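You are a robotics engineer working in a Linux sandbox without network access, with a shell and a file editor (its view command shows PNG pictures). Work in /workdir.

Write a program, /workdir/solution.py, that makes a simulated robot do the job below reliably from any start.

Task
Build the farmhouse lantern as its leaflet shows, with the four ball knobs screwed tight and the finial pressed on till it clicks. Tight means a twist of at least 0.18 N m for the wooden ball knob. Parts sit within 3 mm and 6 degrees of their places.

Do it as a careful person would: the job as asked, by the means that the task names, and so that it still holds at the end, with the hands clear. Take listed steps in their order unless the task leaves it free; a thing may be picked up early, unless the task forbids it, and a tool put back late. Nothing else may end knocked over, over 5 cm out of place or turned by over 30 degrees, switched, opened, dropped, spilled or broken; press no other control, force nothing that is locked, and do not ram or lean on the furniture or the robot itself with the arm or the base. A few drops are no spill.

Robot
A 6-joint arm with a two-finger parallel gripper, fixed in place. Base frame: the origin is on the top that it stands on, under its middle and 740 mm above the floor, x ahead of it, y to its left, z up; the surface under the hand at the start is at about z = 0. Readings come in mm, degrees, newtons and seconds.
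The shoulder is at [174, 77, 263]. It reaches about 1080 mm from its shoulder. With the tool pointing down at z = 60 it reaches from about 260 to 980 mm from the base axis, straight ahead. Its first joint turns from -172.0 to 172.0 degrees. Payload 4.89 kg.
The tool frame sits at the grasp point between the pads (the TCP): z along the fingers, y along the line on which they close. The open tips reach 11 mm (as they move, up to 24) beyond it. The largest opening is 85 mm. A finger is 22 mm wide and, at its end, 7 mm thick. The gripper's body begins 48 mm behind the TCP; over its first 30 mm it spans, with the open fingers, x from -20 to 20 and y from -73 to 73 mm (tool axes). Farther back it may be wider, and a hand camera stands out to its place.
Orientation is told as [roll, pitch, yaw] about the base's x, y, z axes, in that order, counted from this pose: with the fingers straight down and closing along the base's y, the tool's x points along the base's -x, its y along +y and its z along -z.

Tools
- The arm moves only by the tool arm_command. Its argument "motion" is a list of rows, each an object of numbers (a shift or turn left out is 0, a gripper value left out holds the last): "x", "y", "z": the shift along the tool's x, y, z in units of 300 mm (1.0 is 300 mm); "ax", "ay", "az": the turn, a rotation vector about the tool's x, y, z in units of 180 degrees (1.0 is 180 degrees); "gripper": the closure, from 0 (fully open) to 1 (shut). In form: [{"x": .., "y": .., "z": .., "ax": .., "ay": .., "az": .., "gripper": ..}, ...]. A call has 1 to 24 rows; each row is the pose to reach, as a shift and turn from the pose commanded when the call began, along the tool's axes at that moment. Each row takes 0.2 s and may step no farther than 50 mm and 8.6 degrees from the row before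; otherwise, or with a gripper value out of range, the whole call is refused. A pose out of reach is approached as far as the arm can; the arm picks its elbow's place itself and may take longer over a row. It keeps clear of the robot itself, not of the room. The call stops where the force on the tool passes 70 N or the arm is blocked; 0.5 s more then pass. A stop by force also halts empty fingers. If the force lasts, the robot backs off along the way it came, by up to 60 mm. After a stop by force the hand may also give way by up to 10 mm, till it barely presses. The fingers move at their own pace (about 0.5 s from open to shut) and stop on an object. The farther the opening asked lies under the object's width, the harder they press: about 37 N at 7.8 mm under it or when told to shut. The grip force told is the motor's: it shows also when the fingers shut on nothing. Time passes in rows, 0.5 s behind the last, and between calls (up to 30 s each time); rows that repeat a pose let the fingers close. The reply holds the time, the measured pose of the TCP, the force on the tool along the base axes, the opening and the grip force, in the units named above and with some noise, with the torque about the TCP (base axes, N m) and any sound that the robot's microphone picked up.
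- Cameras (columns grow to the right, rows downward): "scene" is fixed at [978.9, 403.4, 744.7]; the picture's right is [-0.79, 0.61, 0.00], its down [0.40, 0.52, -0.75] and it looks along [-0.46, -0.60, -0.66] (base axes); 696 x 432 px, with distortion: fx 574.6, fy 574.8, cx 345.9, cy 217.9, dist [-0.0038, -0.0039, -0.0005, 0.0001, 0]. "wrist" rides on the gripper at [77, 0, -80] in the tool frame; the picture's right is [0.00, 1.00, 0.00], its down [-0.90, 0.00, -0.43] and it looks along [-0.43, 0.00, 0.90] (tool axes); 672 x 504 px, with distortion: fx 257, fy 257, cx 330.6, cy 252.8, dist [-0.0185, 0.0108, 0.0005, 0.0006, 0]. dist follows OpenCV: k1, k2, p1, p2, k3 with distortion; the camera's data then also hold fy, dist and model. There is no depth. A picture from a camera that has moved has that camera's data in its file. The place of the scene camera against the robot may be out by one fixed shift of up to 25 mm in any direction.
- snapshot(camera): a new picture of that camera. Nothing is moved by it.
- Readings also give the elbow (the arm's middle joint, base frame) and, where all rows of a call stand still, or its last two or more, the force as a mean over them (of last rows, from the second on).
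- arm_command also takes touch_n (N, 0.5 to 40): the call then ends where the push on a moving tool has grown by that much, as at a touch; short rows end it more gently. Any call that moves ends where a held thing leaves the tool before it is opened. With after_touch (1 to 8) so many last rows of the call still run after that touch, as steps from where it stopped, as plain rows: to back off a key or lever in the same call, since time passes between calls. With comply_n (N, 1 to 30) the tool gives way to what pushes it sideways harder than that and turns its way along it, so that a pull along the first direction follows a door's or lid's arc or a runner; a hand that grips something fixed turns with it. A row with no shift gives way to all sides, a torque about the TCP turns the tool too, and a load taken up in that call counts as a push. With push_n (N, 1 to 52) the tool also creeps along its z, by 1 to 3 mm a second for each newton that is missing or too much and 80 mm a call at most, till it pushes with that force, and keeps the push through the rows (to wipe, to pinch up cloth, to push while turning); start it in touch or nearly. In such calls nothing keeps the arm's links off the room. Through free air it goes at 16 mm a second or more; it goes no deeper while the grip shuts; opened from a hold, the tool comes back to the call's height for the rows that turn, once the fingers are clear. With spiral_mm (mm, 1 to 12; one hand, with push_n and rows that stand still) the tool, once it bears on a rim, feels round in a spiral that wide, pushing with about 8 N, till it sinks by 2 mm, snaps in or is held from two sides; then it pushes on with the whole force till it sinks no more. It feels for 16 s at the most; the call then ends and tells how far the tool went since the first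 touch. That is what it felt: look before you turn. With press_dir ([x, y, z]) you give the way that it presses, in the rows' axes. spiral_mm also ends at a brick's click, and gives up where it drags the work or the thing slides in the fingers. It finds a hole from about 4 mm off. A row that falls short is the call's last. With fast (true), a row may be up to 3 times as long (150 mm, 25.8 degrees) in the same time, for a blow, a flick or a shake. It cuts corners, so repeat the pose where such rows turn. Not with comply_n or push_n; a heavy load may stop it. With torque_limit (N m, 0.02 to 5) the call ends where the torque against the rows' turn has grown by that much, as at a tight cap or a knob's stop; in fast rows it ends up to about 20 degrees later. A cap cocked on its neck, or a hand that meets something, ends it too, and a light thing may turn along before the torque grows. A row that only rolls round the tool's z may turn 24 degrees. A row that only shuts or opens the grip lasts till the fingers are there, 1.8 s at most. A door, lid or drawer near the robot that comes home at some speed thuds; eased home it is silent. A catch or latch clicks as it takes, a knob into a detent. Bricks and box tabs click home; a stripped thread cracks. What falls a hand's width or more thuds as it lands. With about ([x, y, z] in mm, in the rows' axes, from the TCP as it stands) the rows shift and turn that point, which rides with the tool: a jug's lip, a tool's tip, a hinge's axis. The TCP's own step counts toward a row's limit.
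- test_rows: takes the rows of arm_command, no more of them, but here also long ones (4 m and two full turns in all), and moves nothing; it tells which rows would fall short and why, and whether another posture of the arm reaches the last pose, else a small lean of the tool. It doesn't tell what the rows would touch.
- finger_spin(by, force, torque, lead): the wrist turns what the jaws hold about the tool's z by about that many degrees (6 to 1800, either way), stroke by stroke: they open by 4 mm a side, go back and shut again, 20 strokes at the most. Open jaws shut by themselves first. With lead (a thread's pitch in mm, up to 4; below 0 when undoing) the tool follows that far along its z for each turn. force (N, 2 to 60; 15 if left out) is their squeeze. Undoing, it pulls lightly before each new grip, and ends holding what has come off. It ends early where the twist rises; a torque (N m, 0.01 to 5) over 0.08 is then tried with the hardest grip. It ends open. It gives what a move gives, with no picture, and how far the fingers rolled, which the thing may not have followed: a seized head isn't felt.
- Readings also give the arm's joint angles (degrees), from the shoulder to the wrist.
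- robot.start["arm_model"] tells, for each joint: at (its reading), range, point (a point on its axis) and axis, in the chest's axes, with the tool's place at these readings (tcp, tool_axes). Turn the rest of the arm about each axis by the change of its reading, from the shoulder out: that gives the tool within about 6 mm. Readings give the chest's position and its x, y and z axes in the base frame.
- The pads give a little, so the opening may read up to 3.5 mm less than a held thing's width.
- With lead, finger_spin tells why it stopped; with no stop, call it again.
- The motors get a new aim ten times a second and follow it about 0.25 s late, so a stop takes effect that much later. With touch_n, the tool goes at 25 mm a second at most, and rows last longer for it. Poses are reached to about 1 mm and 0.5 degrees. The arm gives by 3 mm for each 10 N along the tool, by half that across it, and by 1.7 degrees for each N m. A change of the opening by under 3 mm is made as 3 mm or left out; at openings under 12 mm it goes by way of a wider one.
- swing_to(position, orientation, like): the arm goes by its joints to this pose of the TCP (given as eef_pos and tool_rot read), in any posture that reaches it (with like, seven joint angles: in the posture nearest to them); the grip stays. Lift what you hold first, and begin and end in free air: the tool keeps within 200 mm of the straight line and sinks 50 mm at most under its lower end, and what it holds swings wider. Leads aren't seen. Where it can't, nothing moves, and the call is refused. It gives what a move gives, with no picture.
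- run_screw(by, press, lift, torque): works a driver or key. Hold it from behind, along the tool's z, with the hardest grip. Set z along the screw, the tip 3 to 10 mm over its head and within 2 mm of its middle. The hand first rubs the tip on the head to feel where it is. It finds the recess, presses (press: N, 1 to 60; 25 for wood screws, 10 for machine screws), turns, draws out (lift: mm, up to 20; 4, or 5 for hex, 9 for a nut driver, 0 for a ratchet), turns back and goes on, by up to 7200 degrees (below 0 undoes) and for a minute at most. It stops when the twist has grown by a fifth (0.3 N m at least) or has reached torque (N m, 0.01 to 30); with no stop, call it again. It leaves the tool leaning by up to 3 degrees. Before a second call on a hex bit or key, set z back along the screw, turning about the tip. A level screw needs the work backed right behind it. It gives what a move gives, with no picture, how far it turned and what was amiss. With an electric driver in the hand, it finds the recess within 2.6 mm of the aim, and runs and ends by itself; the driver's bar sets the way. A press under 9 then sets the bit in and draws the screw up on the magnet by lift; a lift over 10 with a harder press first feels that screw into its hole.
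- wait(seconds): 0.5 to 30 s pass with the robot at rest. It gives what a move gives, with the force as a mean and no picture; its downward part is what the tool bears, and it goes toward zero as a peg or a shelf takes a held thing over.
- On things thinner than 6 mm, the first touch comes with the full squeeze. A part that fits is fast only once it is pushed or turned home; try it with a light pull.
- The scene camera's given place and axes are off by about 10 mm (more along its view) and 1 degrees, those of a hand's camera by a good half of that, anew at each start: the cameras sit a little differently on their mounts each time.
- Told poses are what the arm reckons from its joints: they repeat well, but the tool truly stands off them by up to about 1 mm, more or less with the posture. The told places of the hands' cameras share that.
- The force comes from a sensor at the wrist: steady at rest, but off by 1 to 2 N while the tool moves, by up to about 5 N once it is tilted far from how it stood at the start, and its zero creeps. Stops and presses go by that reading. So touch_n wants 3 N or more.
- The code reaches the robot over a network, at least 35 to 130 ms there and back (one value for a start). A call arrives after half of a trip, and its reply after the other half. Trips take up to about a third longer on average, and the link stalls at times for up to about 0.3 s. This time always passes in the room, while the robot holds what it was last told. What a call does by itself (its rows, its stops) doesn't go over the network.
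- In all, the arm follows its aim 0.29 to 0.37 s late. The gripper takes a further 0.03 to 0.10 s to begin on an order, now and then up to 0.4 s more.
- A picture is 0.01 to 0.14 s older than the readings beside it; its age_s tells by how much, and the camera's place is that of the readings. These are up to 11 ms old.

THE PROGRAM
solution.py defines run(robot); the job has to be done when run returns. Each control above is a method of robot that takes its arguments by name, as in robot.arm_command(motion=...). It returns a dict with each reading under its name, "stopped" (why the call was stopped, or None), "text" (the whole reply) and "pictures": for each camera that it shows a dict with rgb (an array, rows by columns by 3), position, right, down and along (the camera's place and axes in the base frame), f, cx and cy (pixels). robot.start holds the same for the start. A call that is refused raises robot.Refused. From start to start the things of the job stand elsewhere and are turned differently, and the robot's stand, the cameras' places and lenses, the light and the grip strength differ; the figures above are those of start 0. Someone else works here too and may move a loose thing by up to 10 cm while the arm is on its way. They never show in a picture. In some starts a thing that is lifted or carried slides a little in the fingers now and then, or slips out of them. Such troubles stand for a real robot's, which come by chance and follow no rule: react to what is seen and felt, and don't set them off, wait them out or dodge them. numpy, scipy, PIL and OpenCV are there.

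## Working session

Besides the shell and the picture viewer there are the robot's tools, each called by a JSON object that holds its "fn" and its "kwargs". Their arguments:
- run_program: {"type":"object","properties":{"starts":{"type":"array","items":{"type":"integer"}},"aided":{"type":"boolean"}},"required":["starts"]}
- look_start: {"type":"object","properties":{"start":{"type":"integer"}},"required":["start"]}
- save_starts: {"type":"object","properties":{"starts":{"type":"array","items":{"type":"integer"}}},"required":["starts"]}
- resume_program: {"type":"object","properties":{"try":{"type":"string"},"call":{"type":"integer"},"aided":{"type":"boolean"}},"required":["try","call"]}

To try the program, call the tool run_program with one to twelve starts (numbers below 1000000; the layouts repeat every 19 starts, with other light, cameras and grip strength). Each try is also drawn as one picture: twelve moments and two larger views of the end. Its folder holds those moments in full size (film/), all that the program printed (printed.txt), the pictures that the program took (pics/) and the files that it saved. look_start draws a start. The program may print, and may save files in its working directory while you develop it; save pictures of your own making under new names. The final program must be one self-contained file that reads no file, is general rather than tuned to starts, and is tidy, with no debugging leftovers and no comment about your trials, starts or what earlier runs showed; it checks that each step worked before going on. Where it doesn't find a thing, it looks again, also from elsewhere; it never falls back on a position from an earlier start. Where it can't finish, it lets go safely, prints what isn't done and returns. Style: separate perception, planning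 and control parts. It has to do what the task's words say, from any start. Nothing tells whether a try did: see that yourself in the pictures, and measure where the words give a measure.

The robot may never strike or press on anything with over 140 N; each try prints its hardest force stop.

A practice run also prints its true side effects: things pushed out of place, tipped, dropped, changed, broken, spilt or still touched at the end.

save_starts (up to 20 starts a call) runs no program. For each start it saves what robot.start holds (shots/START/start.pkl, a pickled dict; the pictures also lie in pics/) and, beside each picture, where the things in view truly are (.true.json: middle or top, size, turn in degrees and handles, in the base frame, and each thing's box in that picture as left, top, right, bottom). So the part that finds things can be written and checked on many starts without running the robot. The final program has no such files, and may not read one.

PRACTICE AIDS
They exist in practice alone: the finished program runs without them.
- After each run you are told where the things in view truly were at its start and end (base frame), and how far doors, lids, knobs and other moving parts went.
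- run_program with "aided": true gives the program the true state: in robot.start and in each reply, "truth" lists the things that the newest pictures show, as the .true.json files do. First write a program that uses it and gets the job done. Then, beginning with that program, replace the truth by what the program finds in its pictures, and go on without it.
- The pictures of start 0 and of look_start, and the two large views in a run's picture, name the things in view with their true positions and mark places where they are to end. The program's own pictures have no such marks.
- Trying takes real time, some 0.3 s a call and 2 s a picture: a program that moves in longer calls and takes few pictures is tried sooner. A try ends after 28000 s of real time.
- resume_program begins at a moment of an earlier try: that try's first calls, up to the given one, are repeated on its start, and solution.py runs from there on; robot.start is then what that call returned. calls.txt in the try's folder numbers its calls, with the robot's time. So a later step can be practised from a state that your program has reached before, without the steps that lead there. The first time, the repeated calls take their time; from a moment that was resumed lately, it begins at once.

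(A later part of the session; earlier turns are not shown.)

View /workdir/v/m0.png

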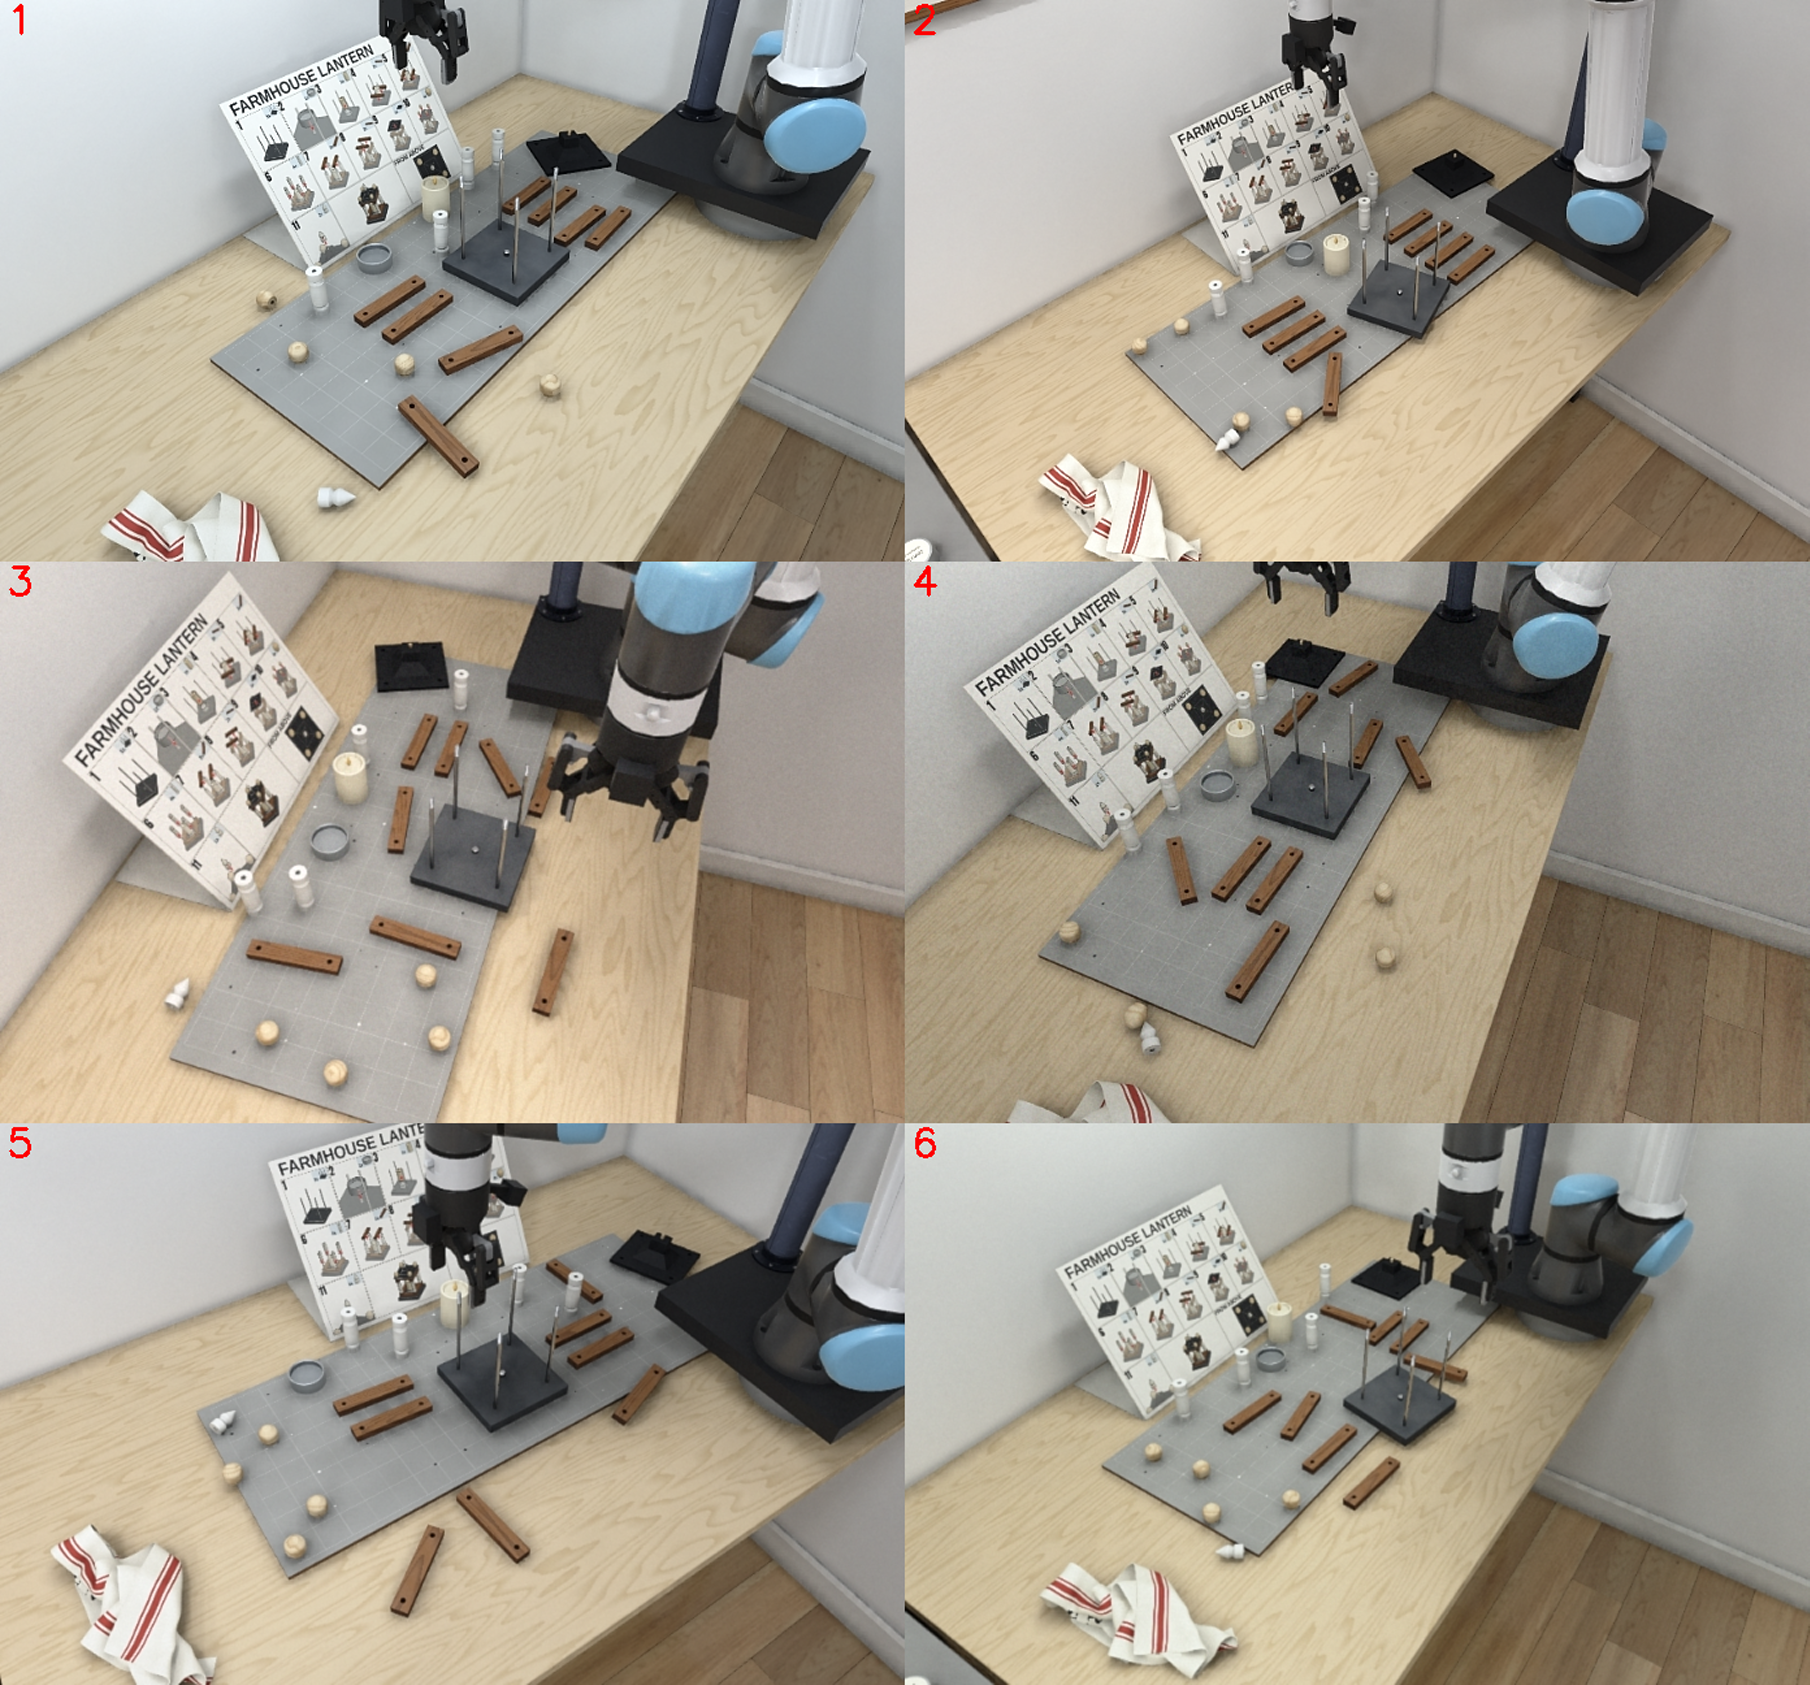

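View /workdir/v/m1.png

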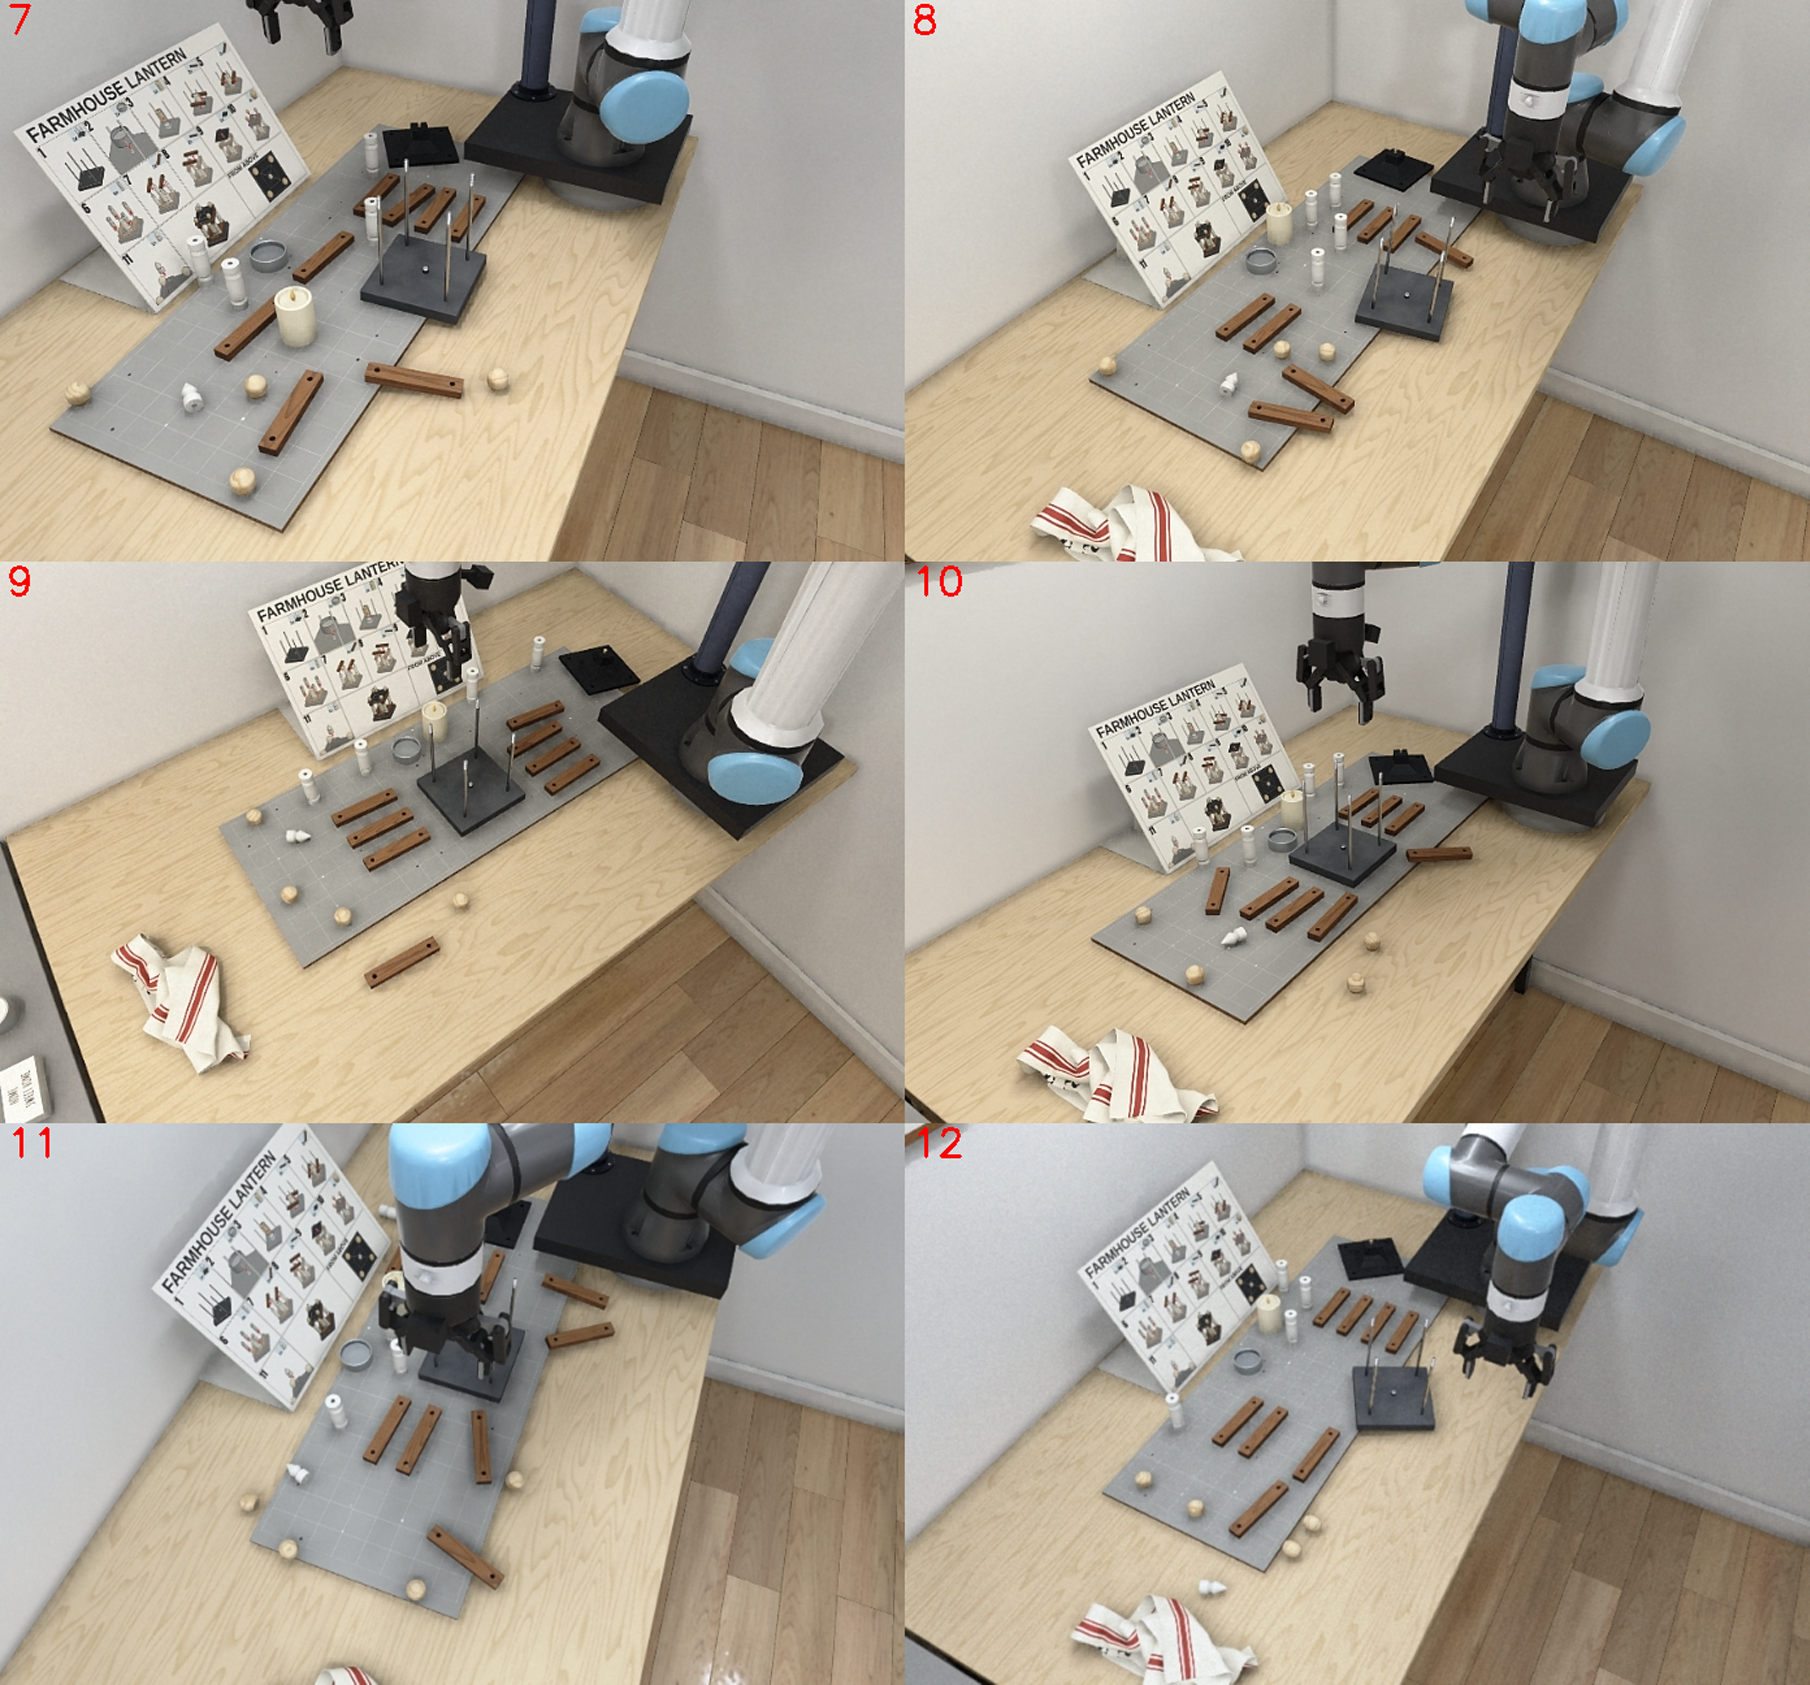

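View /workdir/v/m2.png

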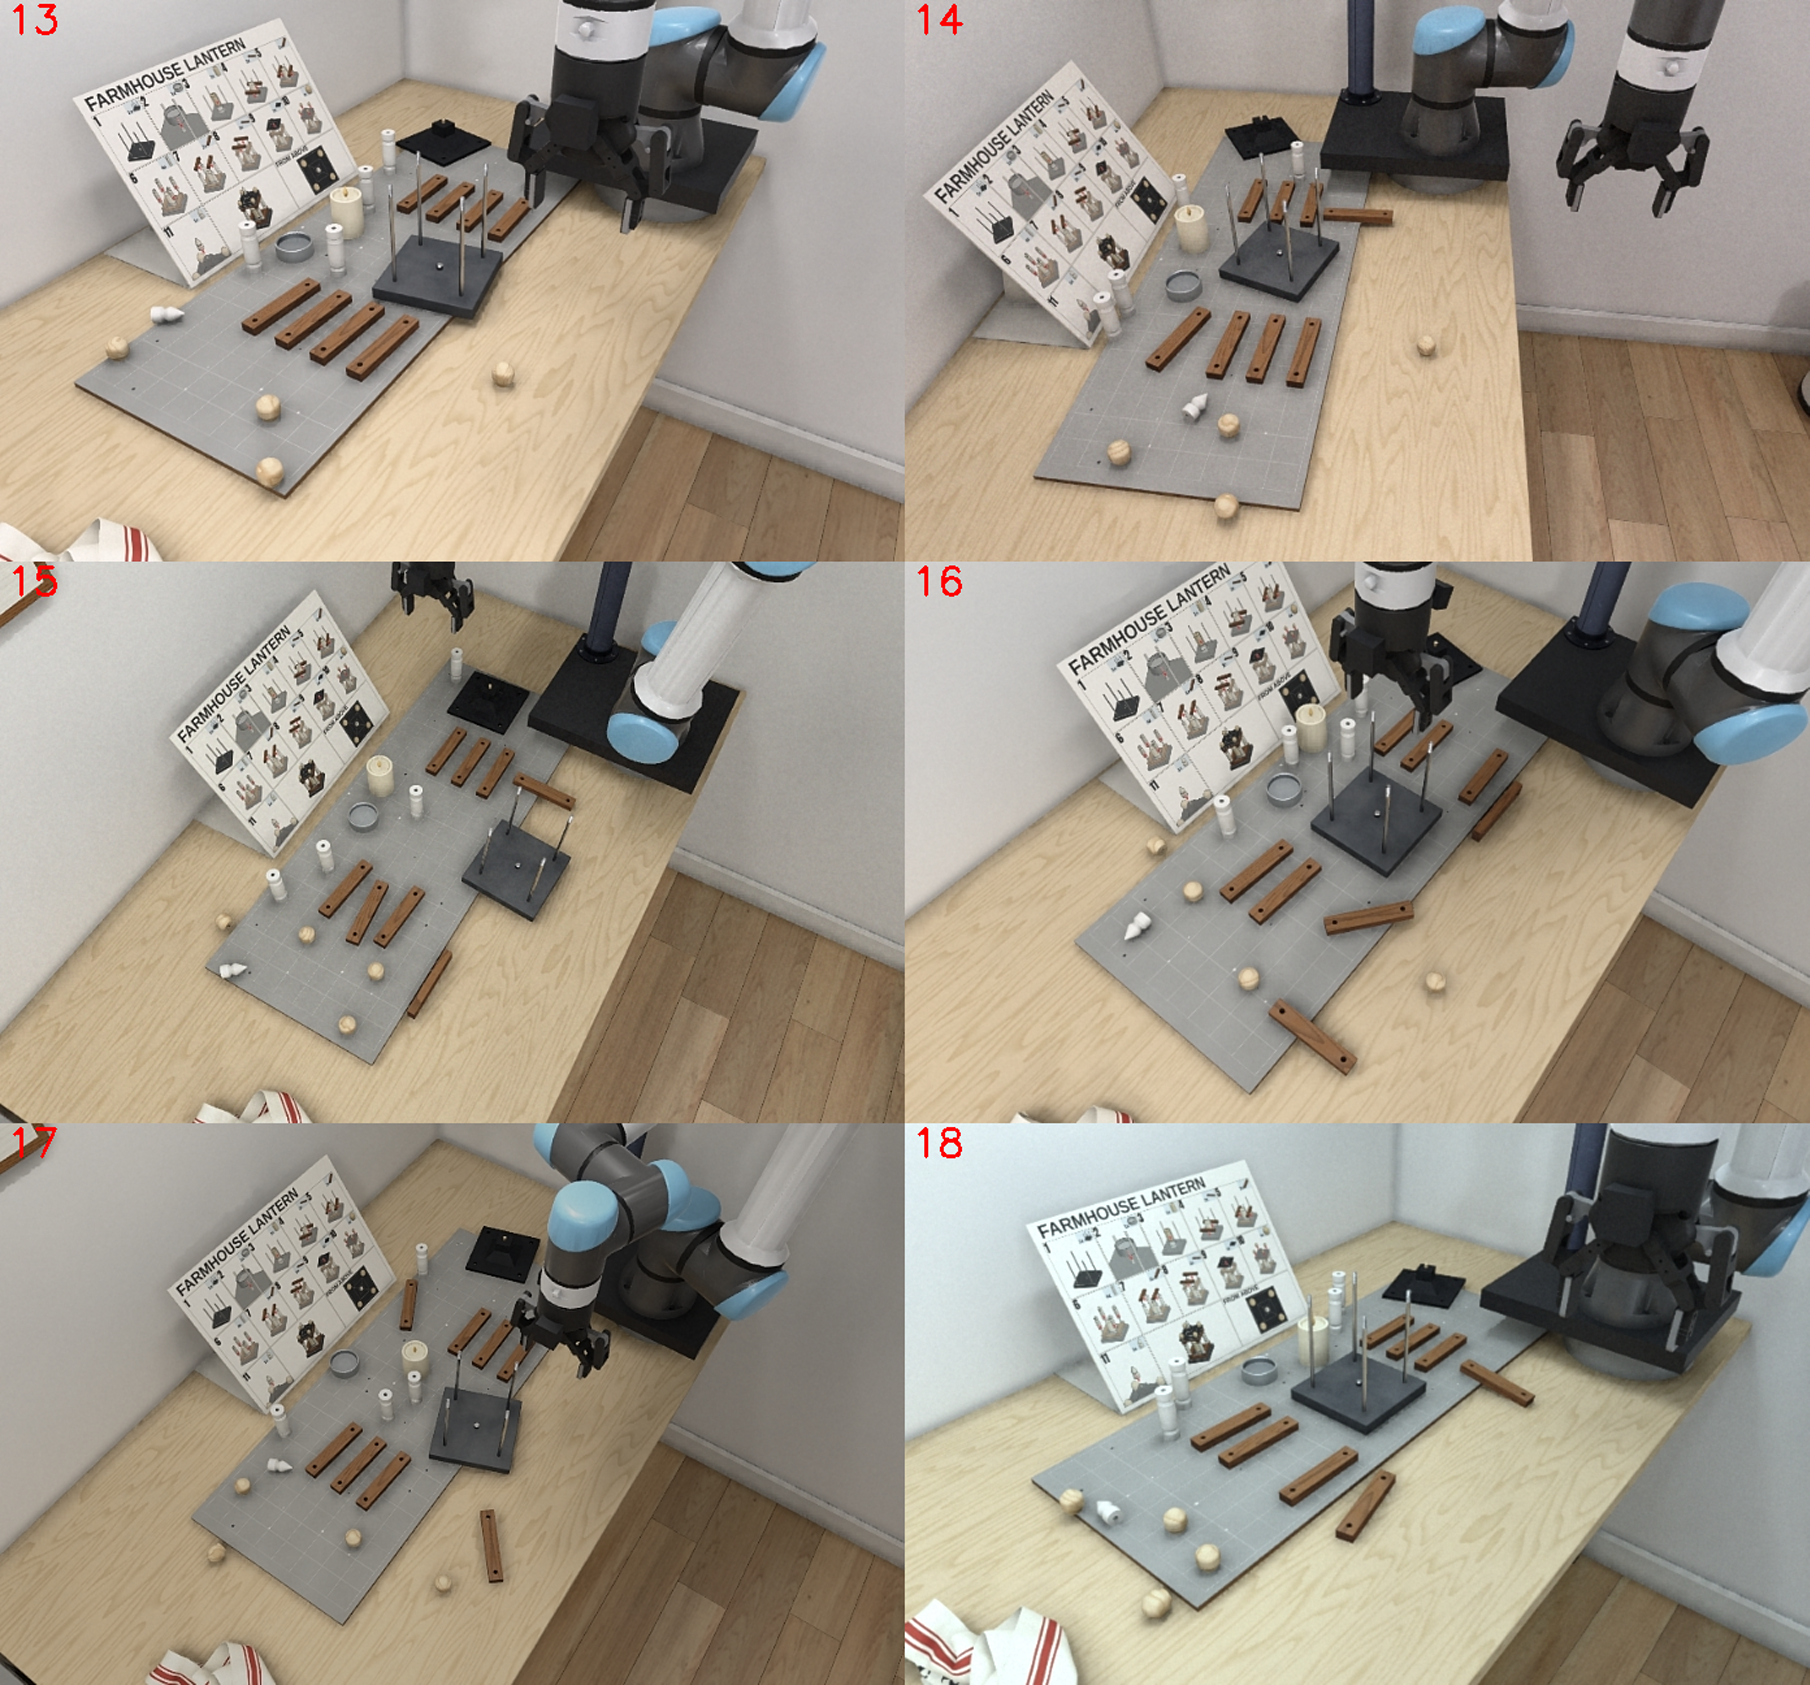

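```bash
cd /workdir; cat > solution.py <<'E'
import numpy as np, pickle, time, os
from scipy.spatial.transform import Rotation as Rot
R0=np.diag([-1.,1.,-1.])
def rot_of(r): return Rot.from_euler('xyz',r,degrees=True).as_matrix()@R0
def Rz(d): return Rot.from_euler('z',d,degrees=True).as_matrix()
def Rx(d): return Rot.from_euler('x',d,degrees=True).as_matrix()
def Ry(d): return Rot.from_euler('y',d,degrees=True).as_matrix()
class A:
    def __init__(s,robot):
        s.r=robot; s.last=robot.start; s.log=[]
    def pose(s): return np.array(s.last['eef_pos']),rot_of(s.last['tool_rot'])
    def go(s,p,R,g=None):
        for _ in range(6):
            p0,Ra=s.pose()
            d=Ra.T@(np.array(p)-p0); w=Rot.from_matrix(Ra.T@R).as_rotvec(degrees=True)
            n=int(max(np.linalg.norm(d)/40,np.linalg.norm(w)/8))+1
            rows=[]
            for i in range(1,min(n,24)+1):
                a=d*i/n/300;b=w*i/n/180
                r=dict(x=a[0],y=a[1],z=a[2],ax=b[0],ay=b[1],az=b[2])
                if g is not None: r['gripper']=g
                rows.append({k:float(v) for k,v in r.items()})
            t=time.time()
            s.last=s.r.arm_command(motion=rows)
            print('move',np.round(p),n,'%.2f'%(time.time()-t),s.last['stopped'],s.last['eef_pos'],s.last['tool_rot'],s.last['clock'],list(s.last.get('pictures',{}).keys()),s.last['joint angles'])
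            if n<=24: break
    def snap(s,c='wrist'):
        t=time.time()
        r=s.r.snapshot(camera=c)
        print('snap %.2f'%(time.time()-t),r['text'][:600].replace('\n',' | '))
        s.log.append(dict(r))
        return r
def run(robot):
    print(os.getcwd(),os.listdir('.'),os.path.exists('/workdir/shots'),os.cpu_count())
    print([m for m in dir(robot) if not m.startswith('_')])
    a=A(robot)
    a.go([430,-260,280],R0)
    print(a.last['text'])
    a.snap()
    a.go([430,-300,280],Rz(-90)@R0); a.snap()
    a.go([430,-400,230],Rx(-40)@Rz(-90)@R0); a.snap()
    a.go([510,-450,200],Rx(-40)@Rz(-90)@R0); a.snap()
    a.go([350,-450,200],Rx(-40)@Rz(-90)@R0); a.snap()
    a.go([430,-300,280],Rz(-90)@R0)
    a.go([430,-300,280],R0)
    a.go([800,-390,200],R0)
    a.go([800,-390,60],R0); a.snap()
    a.go([800,-390,260],R0)
    a.go([500,-80,260],R0); a.snap()
    a.go([500,-80,260],R0,g=0.7); a.snap()
    a.go([500,-80,260],R0,g=1.0); a.snap()
    a.go([200,-380,260],Rz(-60)@R0,g=0); 
    a.go([110,-420,130],Rz(-90)@R0); a.snap()
    pickle.dump(a.log,open('log.pkl','wb'))
E
```

```text
(no output)
```

{"fn": "run_program", "kwargs": {"starts": [0]}}

```text
start 0: the program ran to its end; ended at 31 s after 25 calls; force stops 0; side effects: none; picture: runs/002_start0/film.png
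truly, at the start (base frame, mm): slate lantern base middle [479.0, -76.0, 94.0], turned 58.0 degrees; candle cup middle [508.0, -412.0, 20.0], turned 176.0 degrees; flameless candle middle [517.0, -325.0, 51.0], turned 79.0 degrees; lantern rail middle [273.0, -157.0, 16.0], turned -178.0 degrees; lantern rail middle [654.0, -97.0, 14.0], turned 131.0 degrees; lantern rail middle [273.0, -214.0, 16.0], turned -179.0 degrees; lantern rail middle [797.0, -130.0, 16.0], turned -34.0 degrees; white spindle middle [297.0, -357.0, 49.0], turned -62.0 degrees; white spindle middle [676.0, -453.0, 49.0], turned -10.0 degrees; white spindle middle [225.0, -419.0, 49.0], turned 126.0 degrees; white spindle middle [571.0, -433.0, 49.0], turned -51.0 degrees; lantern rail middle [285.0, -258.0, 16.0], turned 175.0 degrees; lantern rail middle [643.0, -270.0, 16.0], turned 176.0 degrees; lantern rail middle [78.0, -277.0, 16.0], turned -153.0 degrees; lantern rail middle [643.0, -327.0, 16.0], turned 175.0 degrees; lantern roof middle [106.0, -432.0, 37.0], turned 109.0 degrees
truly, at the end (base frame, mm): slate lantern base middle [479.0, -76.0, 94.0], turned 58.0 degrees; candle cup middle [508.0, -412.0, 20.0], turned 176.0 degrees; flameless candle middle [517.0, -325.0, 51.0], turned 79.0 degrees; lantern rail middle [273.0, -157.0, 16.0], turned -178.0 degrees; lantern rail middle [654.0, -97.0, 14.0], turned 131.0 degrees; lantern rail middle [273.0, -214.0, 16.0], turned -179.0 degrees; lantern rail middle [797.0, -130.0, 16.0], turned -34.0 degrees; white spindle middle [297.0, -357.0, 49.0], turned -62.0 degrees; white spindle middle [676.0, -453.0, 49.0], turned -10.0 degrees; white spindle middle [225.0, -419.0, 49.0], turned 126.0 degrees; white spindle middle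 [571.0, -433.0, 49.0], turned -51.0 degrees; lantern rail middle [285.0, -258.0, 16.0], turned 175.0 degrees; lantern rail middle [643.0, -270.0, 16.0], turned 176.0 degrees; lantern rail middle [78.0, -277.0, 16.0], turned -153.0 degrees; lantern rail middle [643.0, -327.0, 16.0], turned 175.0 degrees; lantern roof middle [106.0, -432.0, 37.0], turned 109.0 degrees
 2
['Refused', 'start']
move [ 430 -260  280] 2 0.25 None [430.1, -259.4, 279.8] [0.0, 0.1, 0.0] 1.1 [] [-52.2, -3.1, 0.0, 118.1, 114.9, 90.1, -52.2]
clock: 1.1
eef_pos: [430.1, -259.4, 279.8]
tool_rot: [0.0, 0.1, 0.0]
force: [-0.2, 0.2, -0.4]
moment: [-0.03, -0.03, 0.01]
opening: 85.3
finger_force: 0.1
joint angles: [-52.2, -3.1, 0.0, 118.1, 114.9, 90.1, -52.2]
elbow: [50.9, 23.0, 687.0]
joints allow a turn about the tool's z of: [220.0, -120.0]
chest position: [-0.0, -0.1, 263.1]
chest axes: [[1.0, 0.0, 0.0], [0.0, 1.0, 0.0], [0.0, 0.0, 1.0]]
snap 0.56 taken
move [ 430 -300  280] 12 0.55 None [430.3, -300.7, 279.8] [0.0, 0.2, -90.3] 4.3 [] [-55.4, 0.4, 0.0, 114.7, 114.9, 89.9, 34.9]
snap 0.46 taken
move [ 430 -400  230] 6 0.38 None [429.7, -400.2, 230.5] [0.4, -40.0, -90.1] 6.2 [] [-51.2, 14.1, 0.0, 129.2, 176.7, 113.4, 31.6]
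snap 0.59 taken
move [ 510 -450  200] 3 0.34 None [510.6, -449.3, 200.4] [-0.3, -40.3, -89.8] 7.6 [] [-47.4, 27.2, 0.0, 114.8, 173.9, 116.1, 34.9]
snap 0.44 taken
move [ 350 -450  200] 5 0.34 None [349.9, -450.5, 200.0] [0.1, -39.8, -89.7] 9.3 [] [-64.6, 16.9, 0.0, 134.5, 188.4, 105.7, 19.9]
snap 0.41 taken
move [ 430 -300  280] 5 0.37 None [430.4, -299.3, 279.5] [0.0, 0.0, -90.2] 11.2 [] [-55.3, 0.3, 0.0, 114.9, 115.2, 90.0, 34.9]
move [ 430 -300  280] 12 0.67 None [430.3, -301.1, 280.0] [0.1, 0.1, -0.2] 14.3 [] [-55.4, 0.5, 0.0, 114.5, 114.8, 90.0, -55.2]
move [ 800 -390  200] 10 0.52 None [800.2, -388.5, 200.1] [-0.1, 0.3, 0.2] 17.0 [] [-36.9, 53.4, 0.0, 47.5, 100.8, 90.3, -37.1]
move [ 800 -390   60] 4 0.46 None [800.8, -390.4, 59.8] [0.1, -0.4, 0.2] 18.5 [] [-37.1, 60.9, 0.0, 54.5, 115.6, 89.7, -37.3]
snap 0.49 taken
move [ 800 -390  260] 6 0.35 None [800.5, -389.3, 260.5] [-0.2, 0.1, -0.3] 20.4 [] [-36.9, 51.9, 0.0, 41.3, 93.3, 90.2, -36.6]
move [500 -80 260] 11 0.50 None [499.6, -80.3, 260.3] [-0.2, 0.0, 0.2] 23.3 [] [-27.7, -2.6, 0.0, 120.9, 118.4, 90.1, -27.9]
snap 0.85 taken
move [500 -80 260] 1 0.28 None [499.8, -80.3, 260.0] [0.3, -0.1, -0.2] 24.9 [] [-28.0, -2.6, 0.0, 120.9, 118.3, 89.7, -27.8]
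snap 0.49 taken
move [500 -80 260] 1 0.32 None [499.9, -80.3, 260.0] [-0.1, 0.2, -0.2] 26.5 [] [-27.7, -2.4, 0.0, 120.7, 118.2, 90.2, -27.5]
snap 0.46 taken
move [ 200 -380  260] 11 0.53 None [201.3, -381.1, 258.9] [0.2, -0.1, -59.7] 29.5 [] [-89.0, -8.6, 0.0, 126.3, 117.8, 89.8, -29.3]
move [ 110 -420  130] 5 0.47 None [109.5, -419.6, 129.6] [0.1, 0.0, -90.1] 31.1 [] [-101.8, 8.5, 0.0, 134.1, 142.6, 89.9, -11.7]
snap 0.47 taken
```

```bash
cd /workdir; ls -la runs/002_start0 runs/002_start0/pics; cat runs/002_start0/calls.txt | head -8; python3 -c "
import cv2,glob,numpy as np
f=sorted(glob.glob('runs/002_start0/pics/*wrist.png'));print(f)
ims=[cv2.imread(x) for x in f]
cv2.imwrite('v/a.png',cv2.resize(np.hstack(ims[-7:-5]),None,fx=1.5,fy=1.5,interpolation=cv2.INTER_CUBIC))
cv2.imwrite('v/b.png',np.vstack([np.hstack(ims[-5:-2]),np.hstack(ims[-2:]+[ims[-8]])]))
"
```

```text
runs/002_start0:
total 11320
drwxr-xr-x 4 agent agent     4096 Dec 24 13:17 .
drwxr-xr-x 3 agent agent     4096 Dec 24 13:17 ..
-rw-r--r-- 1 agent agent      501 Jan  1  1970 calls.txt
drwxr-xr-x 2 agent agent     4096 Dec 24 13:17 film
-rw-r--r-- 1 agent agent  1393345 Jan  1  1970 film.png
-rw-r--r-- 1 agent agent 10166105 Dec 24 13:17 log.pkl
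drwxr-xr-x 2 agent agent     4096 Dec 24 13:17 pics
-rw-r--r-- 1 agent agent     2577 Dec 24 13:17 printed.txt
-rw-r--r-- 1 agent agent     2435 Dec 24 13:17 solution.py

runs/002_start0/pics:
total 6424
drwxr-xr-x 2 agent agent   4096 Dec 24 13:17 .
drwxr-xr-x 4 agent agent   4096 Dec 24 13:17 ..
-rw-r--r-- 1 agent agent    275 Jan  1  1970 000_scene.json
-rw-r--r-- 1 agent agent 429120 Jan  1  1970 000_scene.png
-rw-r--r-- 1 agent agent    271 Jan  1  1970 000_wrist.json
-rw-r--r-- 1 agent agent 569342 Jan  1  1970 000_wrist.png
-rw-r--r-- 1 agent agent    272 Jan  1  1970 002_wrist.json
-rw-r--r-- 1 agent agent 575383 Jan  1  1970 002_wrist.png
-rw-r--r-- 1 agent agent    274 Jan  1  1970 004_wrist.json
-rw-r--r-- 1 agent agent 550310 Jan  1  1970 004_wrist.png
-rw-r--r-- 1 agent agent    273 Jan  1  1970 007_wrist.json
-rw-r--r-- 1 agent agent 548795 Jan  1  1970 007_wrist.png
-rw-r--r-- 1 agent agent    271 Jan  1  1970 009_wrist.json
-rw-r--r-- 1 agent agent 553900 Jan  1  1970 009_wrist.png
-rw-r--r-- 1 agent agent    273 Jan  1  1970 011_wrist.json
-rw-r--r-- 1 agent agent 558526 Jan  1  1970 011_wrist.png
-rw-r--r-- 1 agent agent    265 Jan  1  1970 018_wrist.json
-rw-r--r-- 1 agent agent 520237 Jan  1  1970 018_wrist.png
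-rw-r--r-- 1 agent agent    270 Jan  1  1970 022_wrist.json
-rw-r--r-- 1 agent agent 555202 Jan  1  1970 022_wrist.png
-rw-r--r-- 1 agent agent    267 Jan  1  1970 024_wrist.json
-rw-r--r-- 1 agent agent 554102 Jan  1  1970 024_wrist.png
-rw-r--r-- 1 agent agent    272 Jan  1  1970 026_wrist.json
-rw-r--r-- 1 agent agent 555090 Jan  1  1970 026_wrist.png
-rw-r--r-- 1 agent agent    272 Jan  1  1970 030_wrist.json
-rw-r--r-- 1 agent agent 525567 Jan  1  1970 030_wrist.png
1 1.1 s arm_command
2 1.1 s snapshot
3 4.3 s arm_command
4 4.3 s snapshot
5 6.2 s arm_command
6 6.2 s snapshot
7 7.6 s arm_command
8 7.6 s snapshot
['runs/002_start0/pics/000_wrist.png', 'runs/002_start0/pics/002_wrist.png', 'runs/002_start0/pics/004_wrist.png', 'runs/002_start0/pics/007_wrist.png', 'runs/002_start0/pics/009_wrist.png', 'runs/002_start0/pics/011_wrist.png', 'runs/002_start0/pics/018_wrist.png', 'runs/002_start0/pics/022_wrist.png', 'runs/002_start0/pics/024_wrist.png', 'runs/002_start0/pics/026_wrist.png', 'runs/002_start0/pics/030_wrist.png']
```

View /workdir/v/a.png

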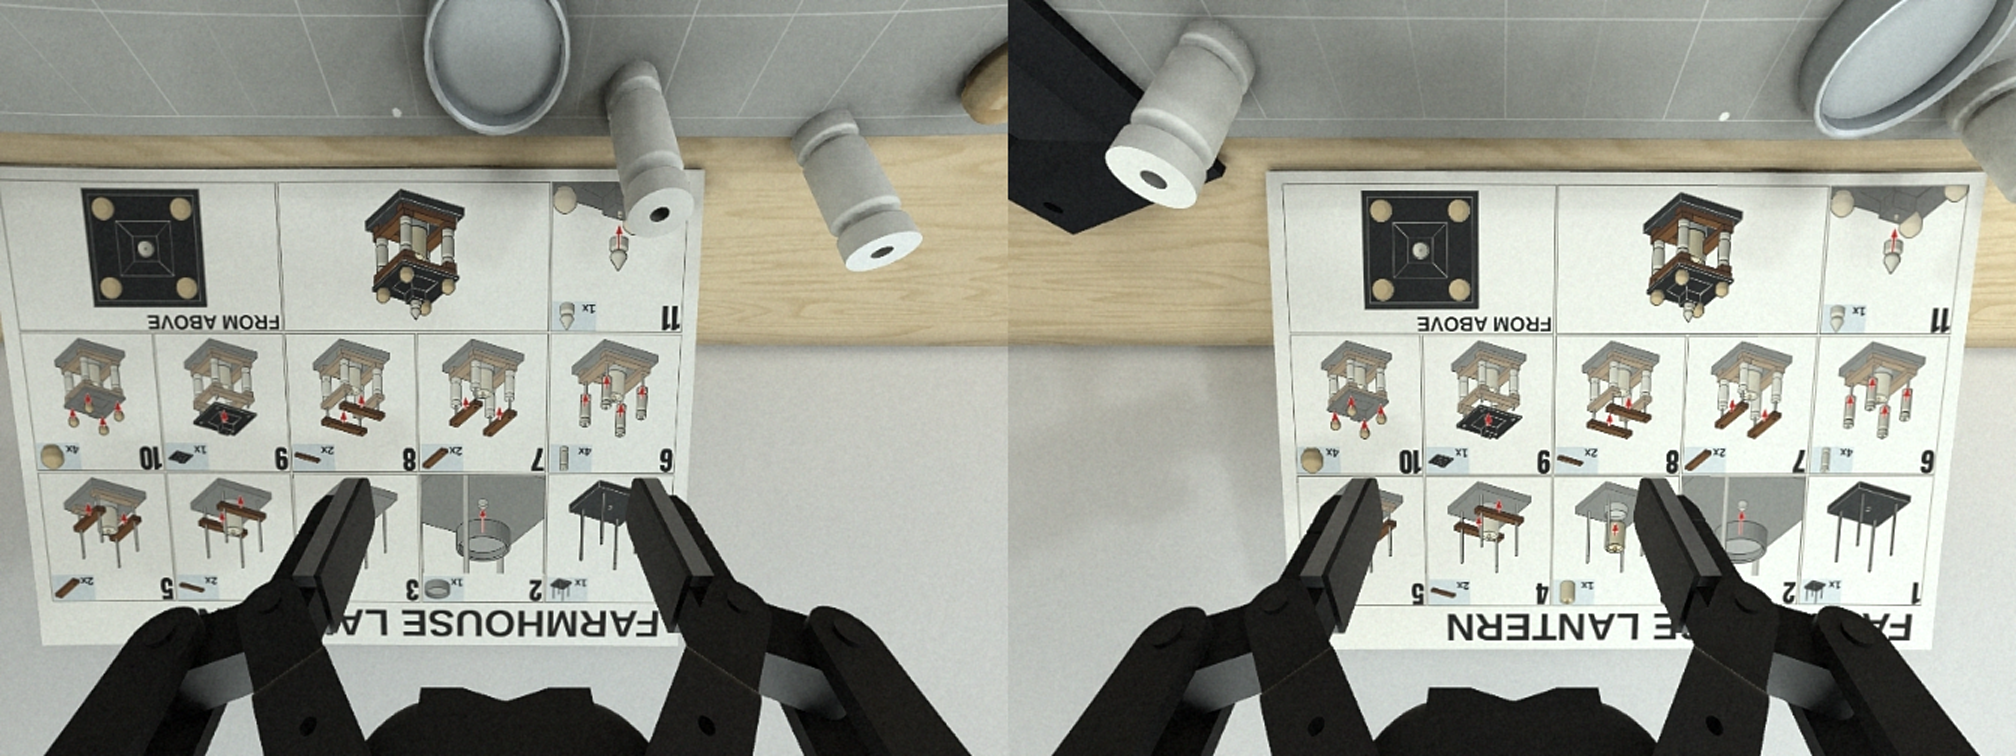

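View /workdir/v/b.png

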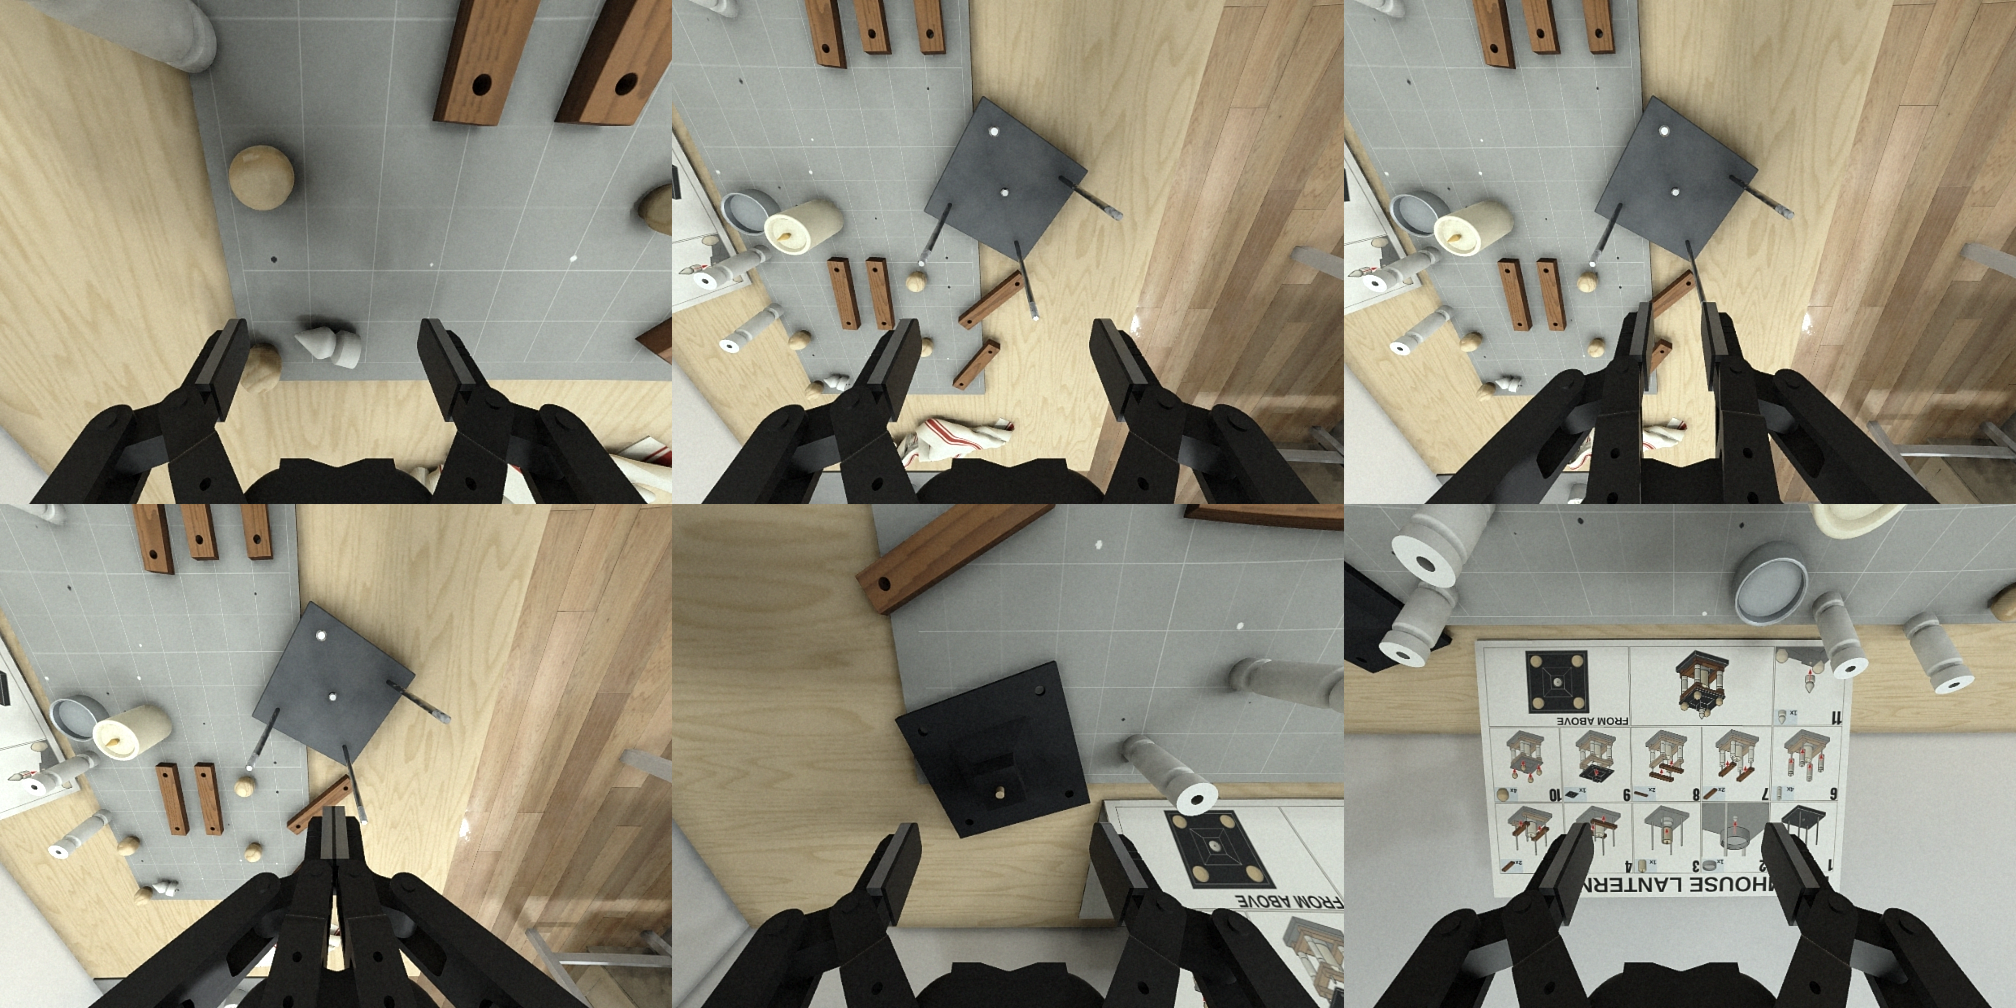

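```bash
cd /workdir; python3 -c "
import cv2,glob,numpy as np
a=cv2.imread('runs/002_start0/pics/009_wrist.png')[::-1,::-1]
b=cv2.imread('runs/002_start0/pics/011_wrist.png')[::-1,::-1]
A=cv2.resize(b[90:390,20:490],None,fx=4,fy=4,interpolation=cv2.INTER_LANCZOS4)
B=cv2.resize(a[95:195,200:670],None,fx=4,fy=4,interpolation=cv2.INTER_LANCZOS4)
cv2.imwrite('v/a.png',np.vstack([B,A]))
"
```

```text
(no output)
```

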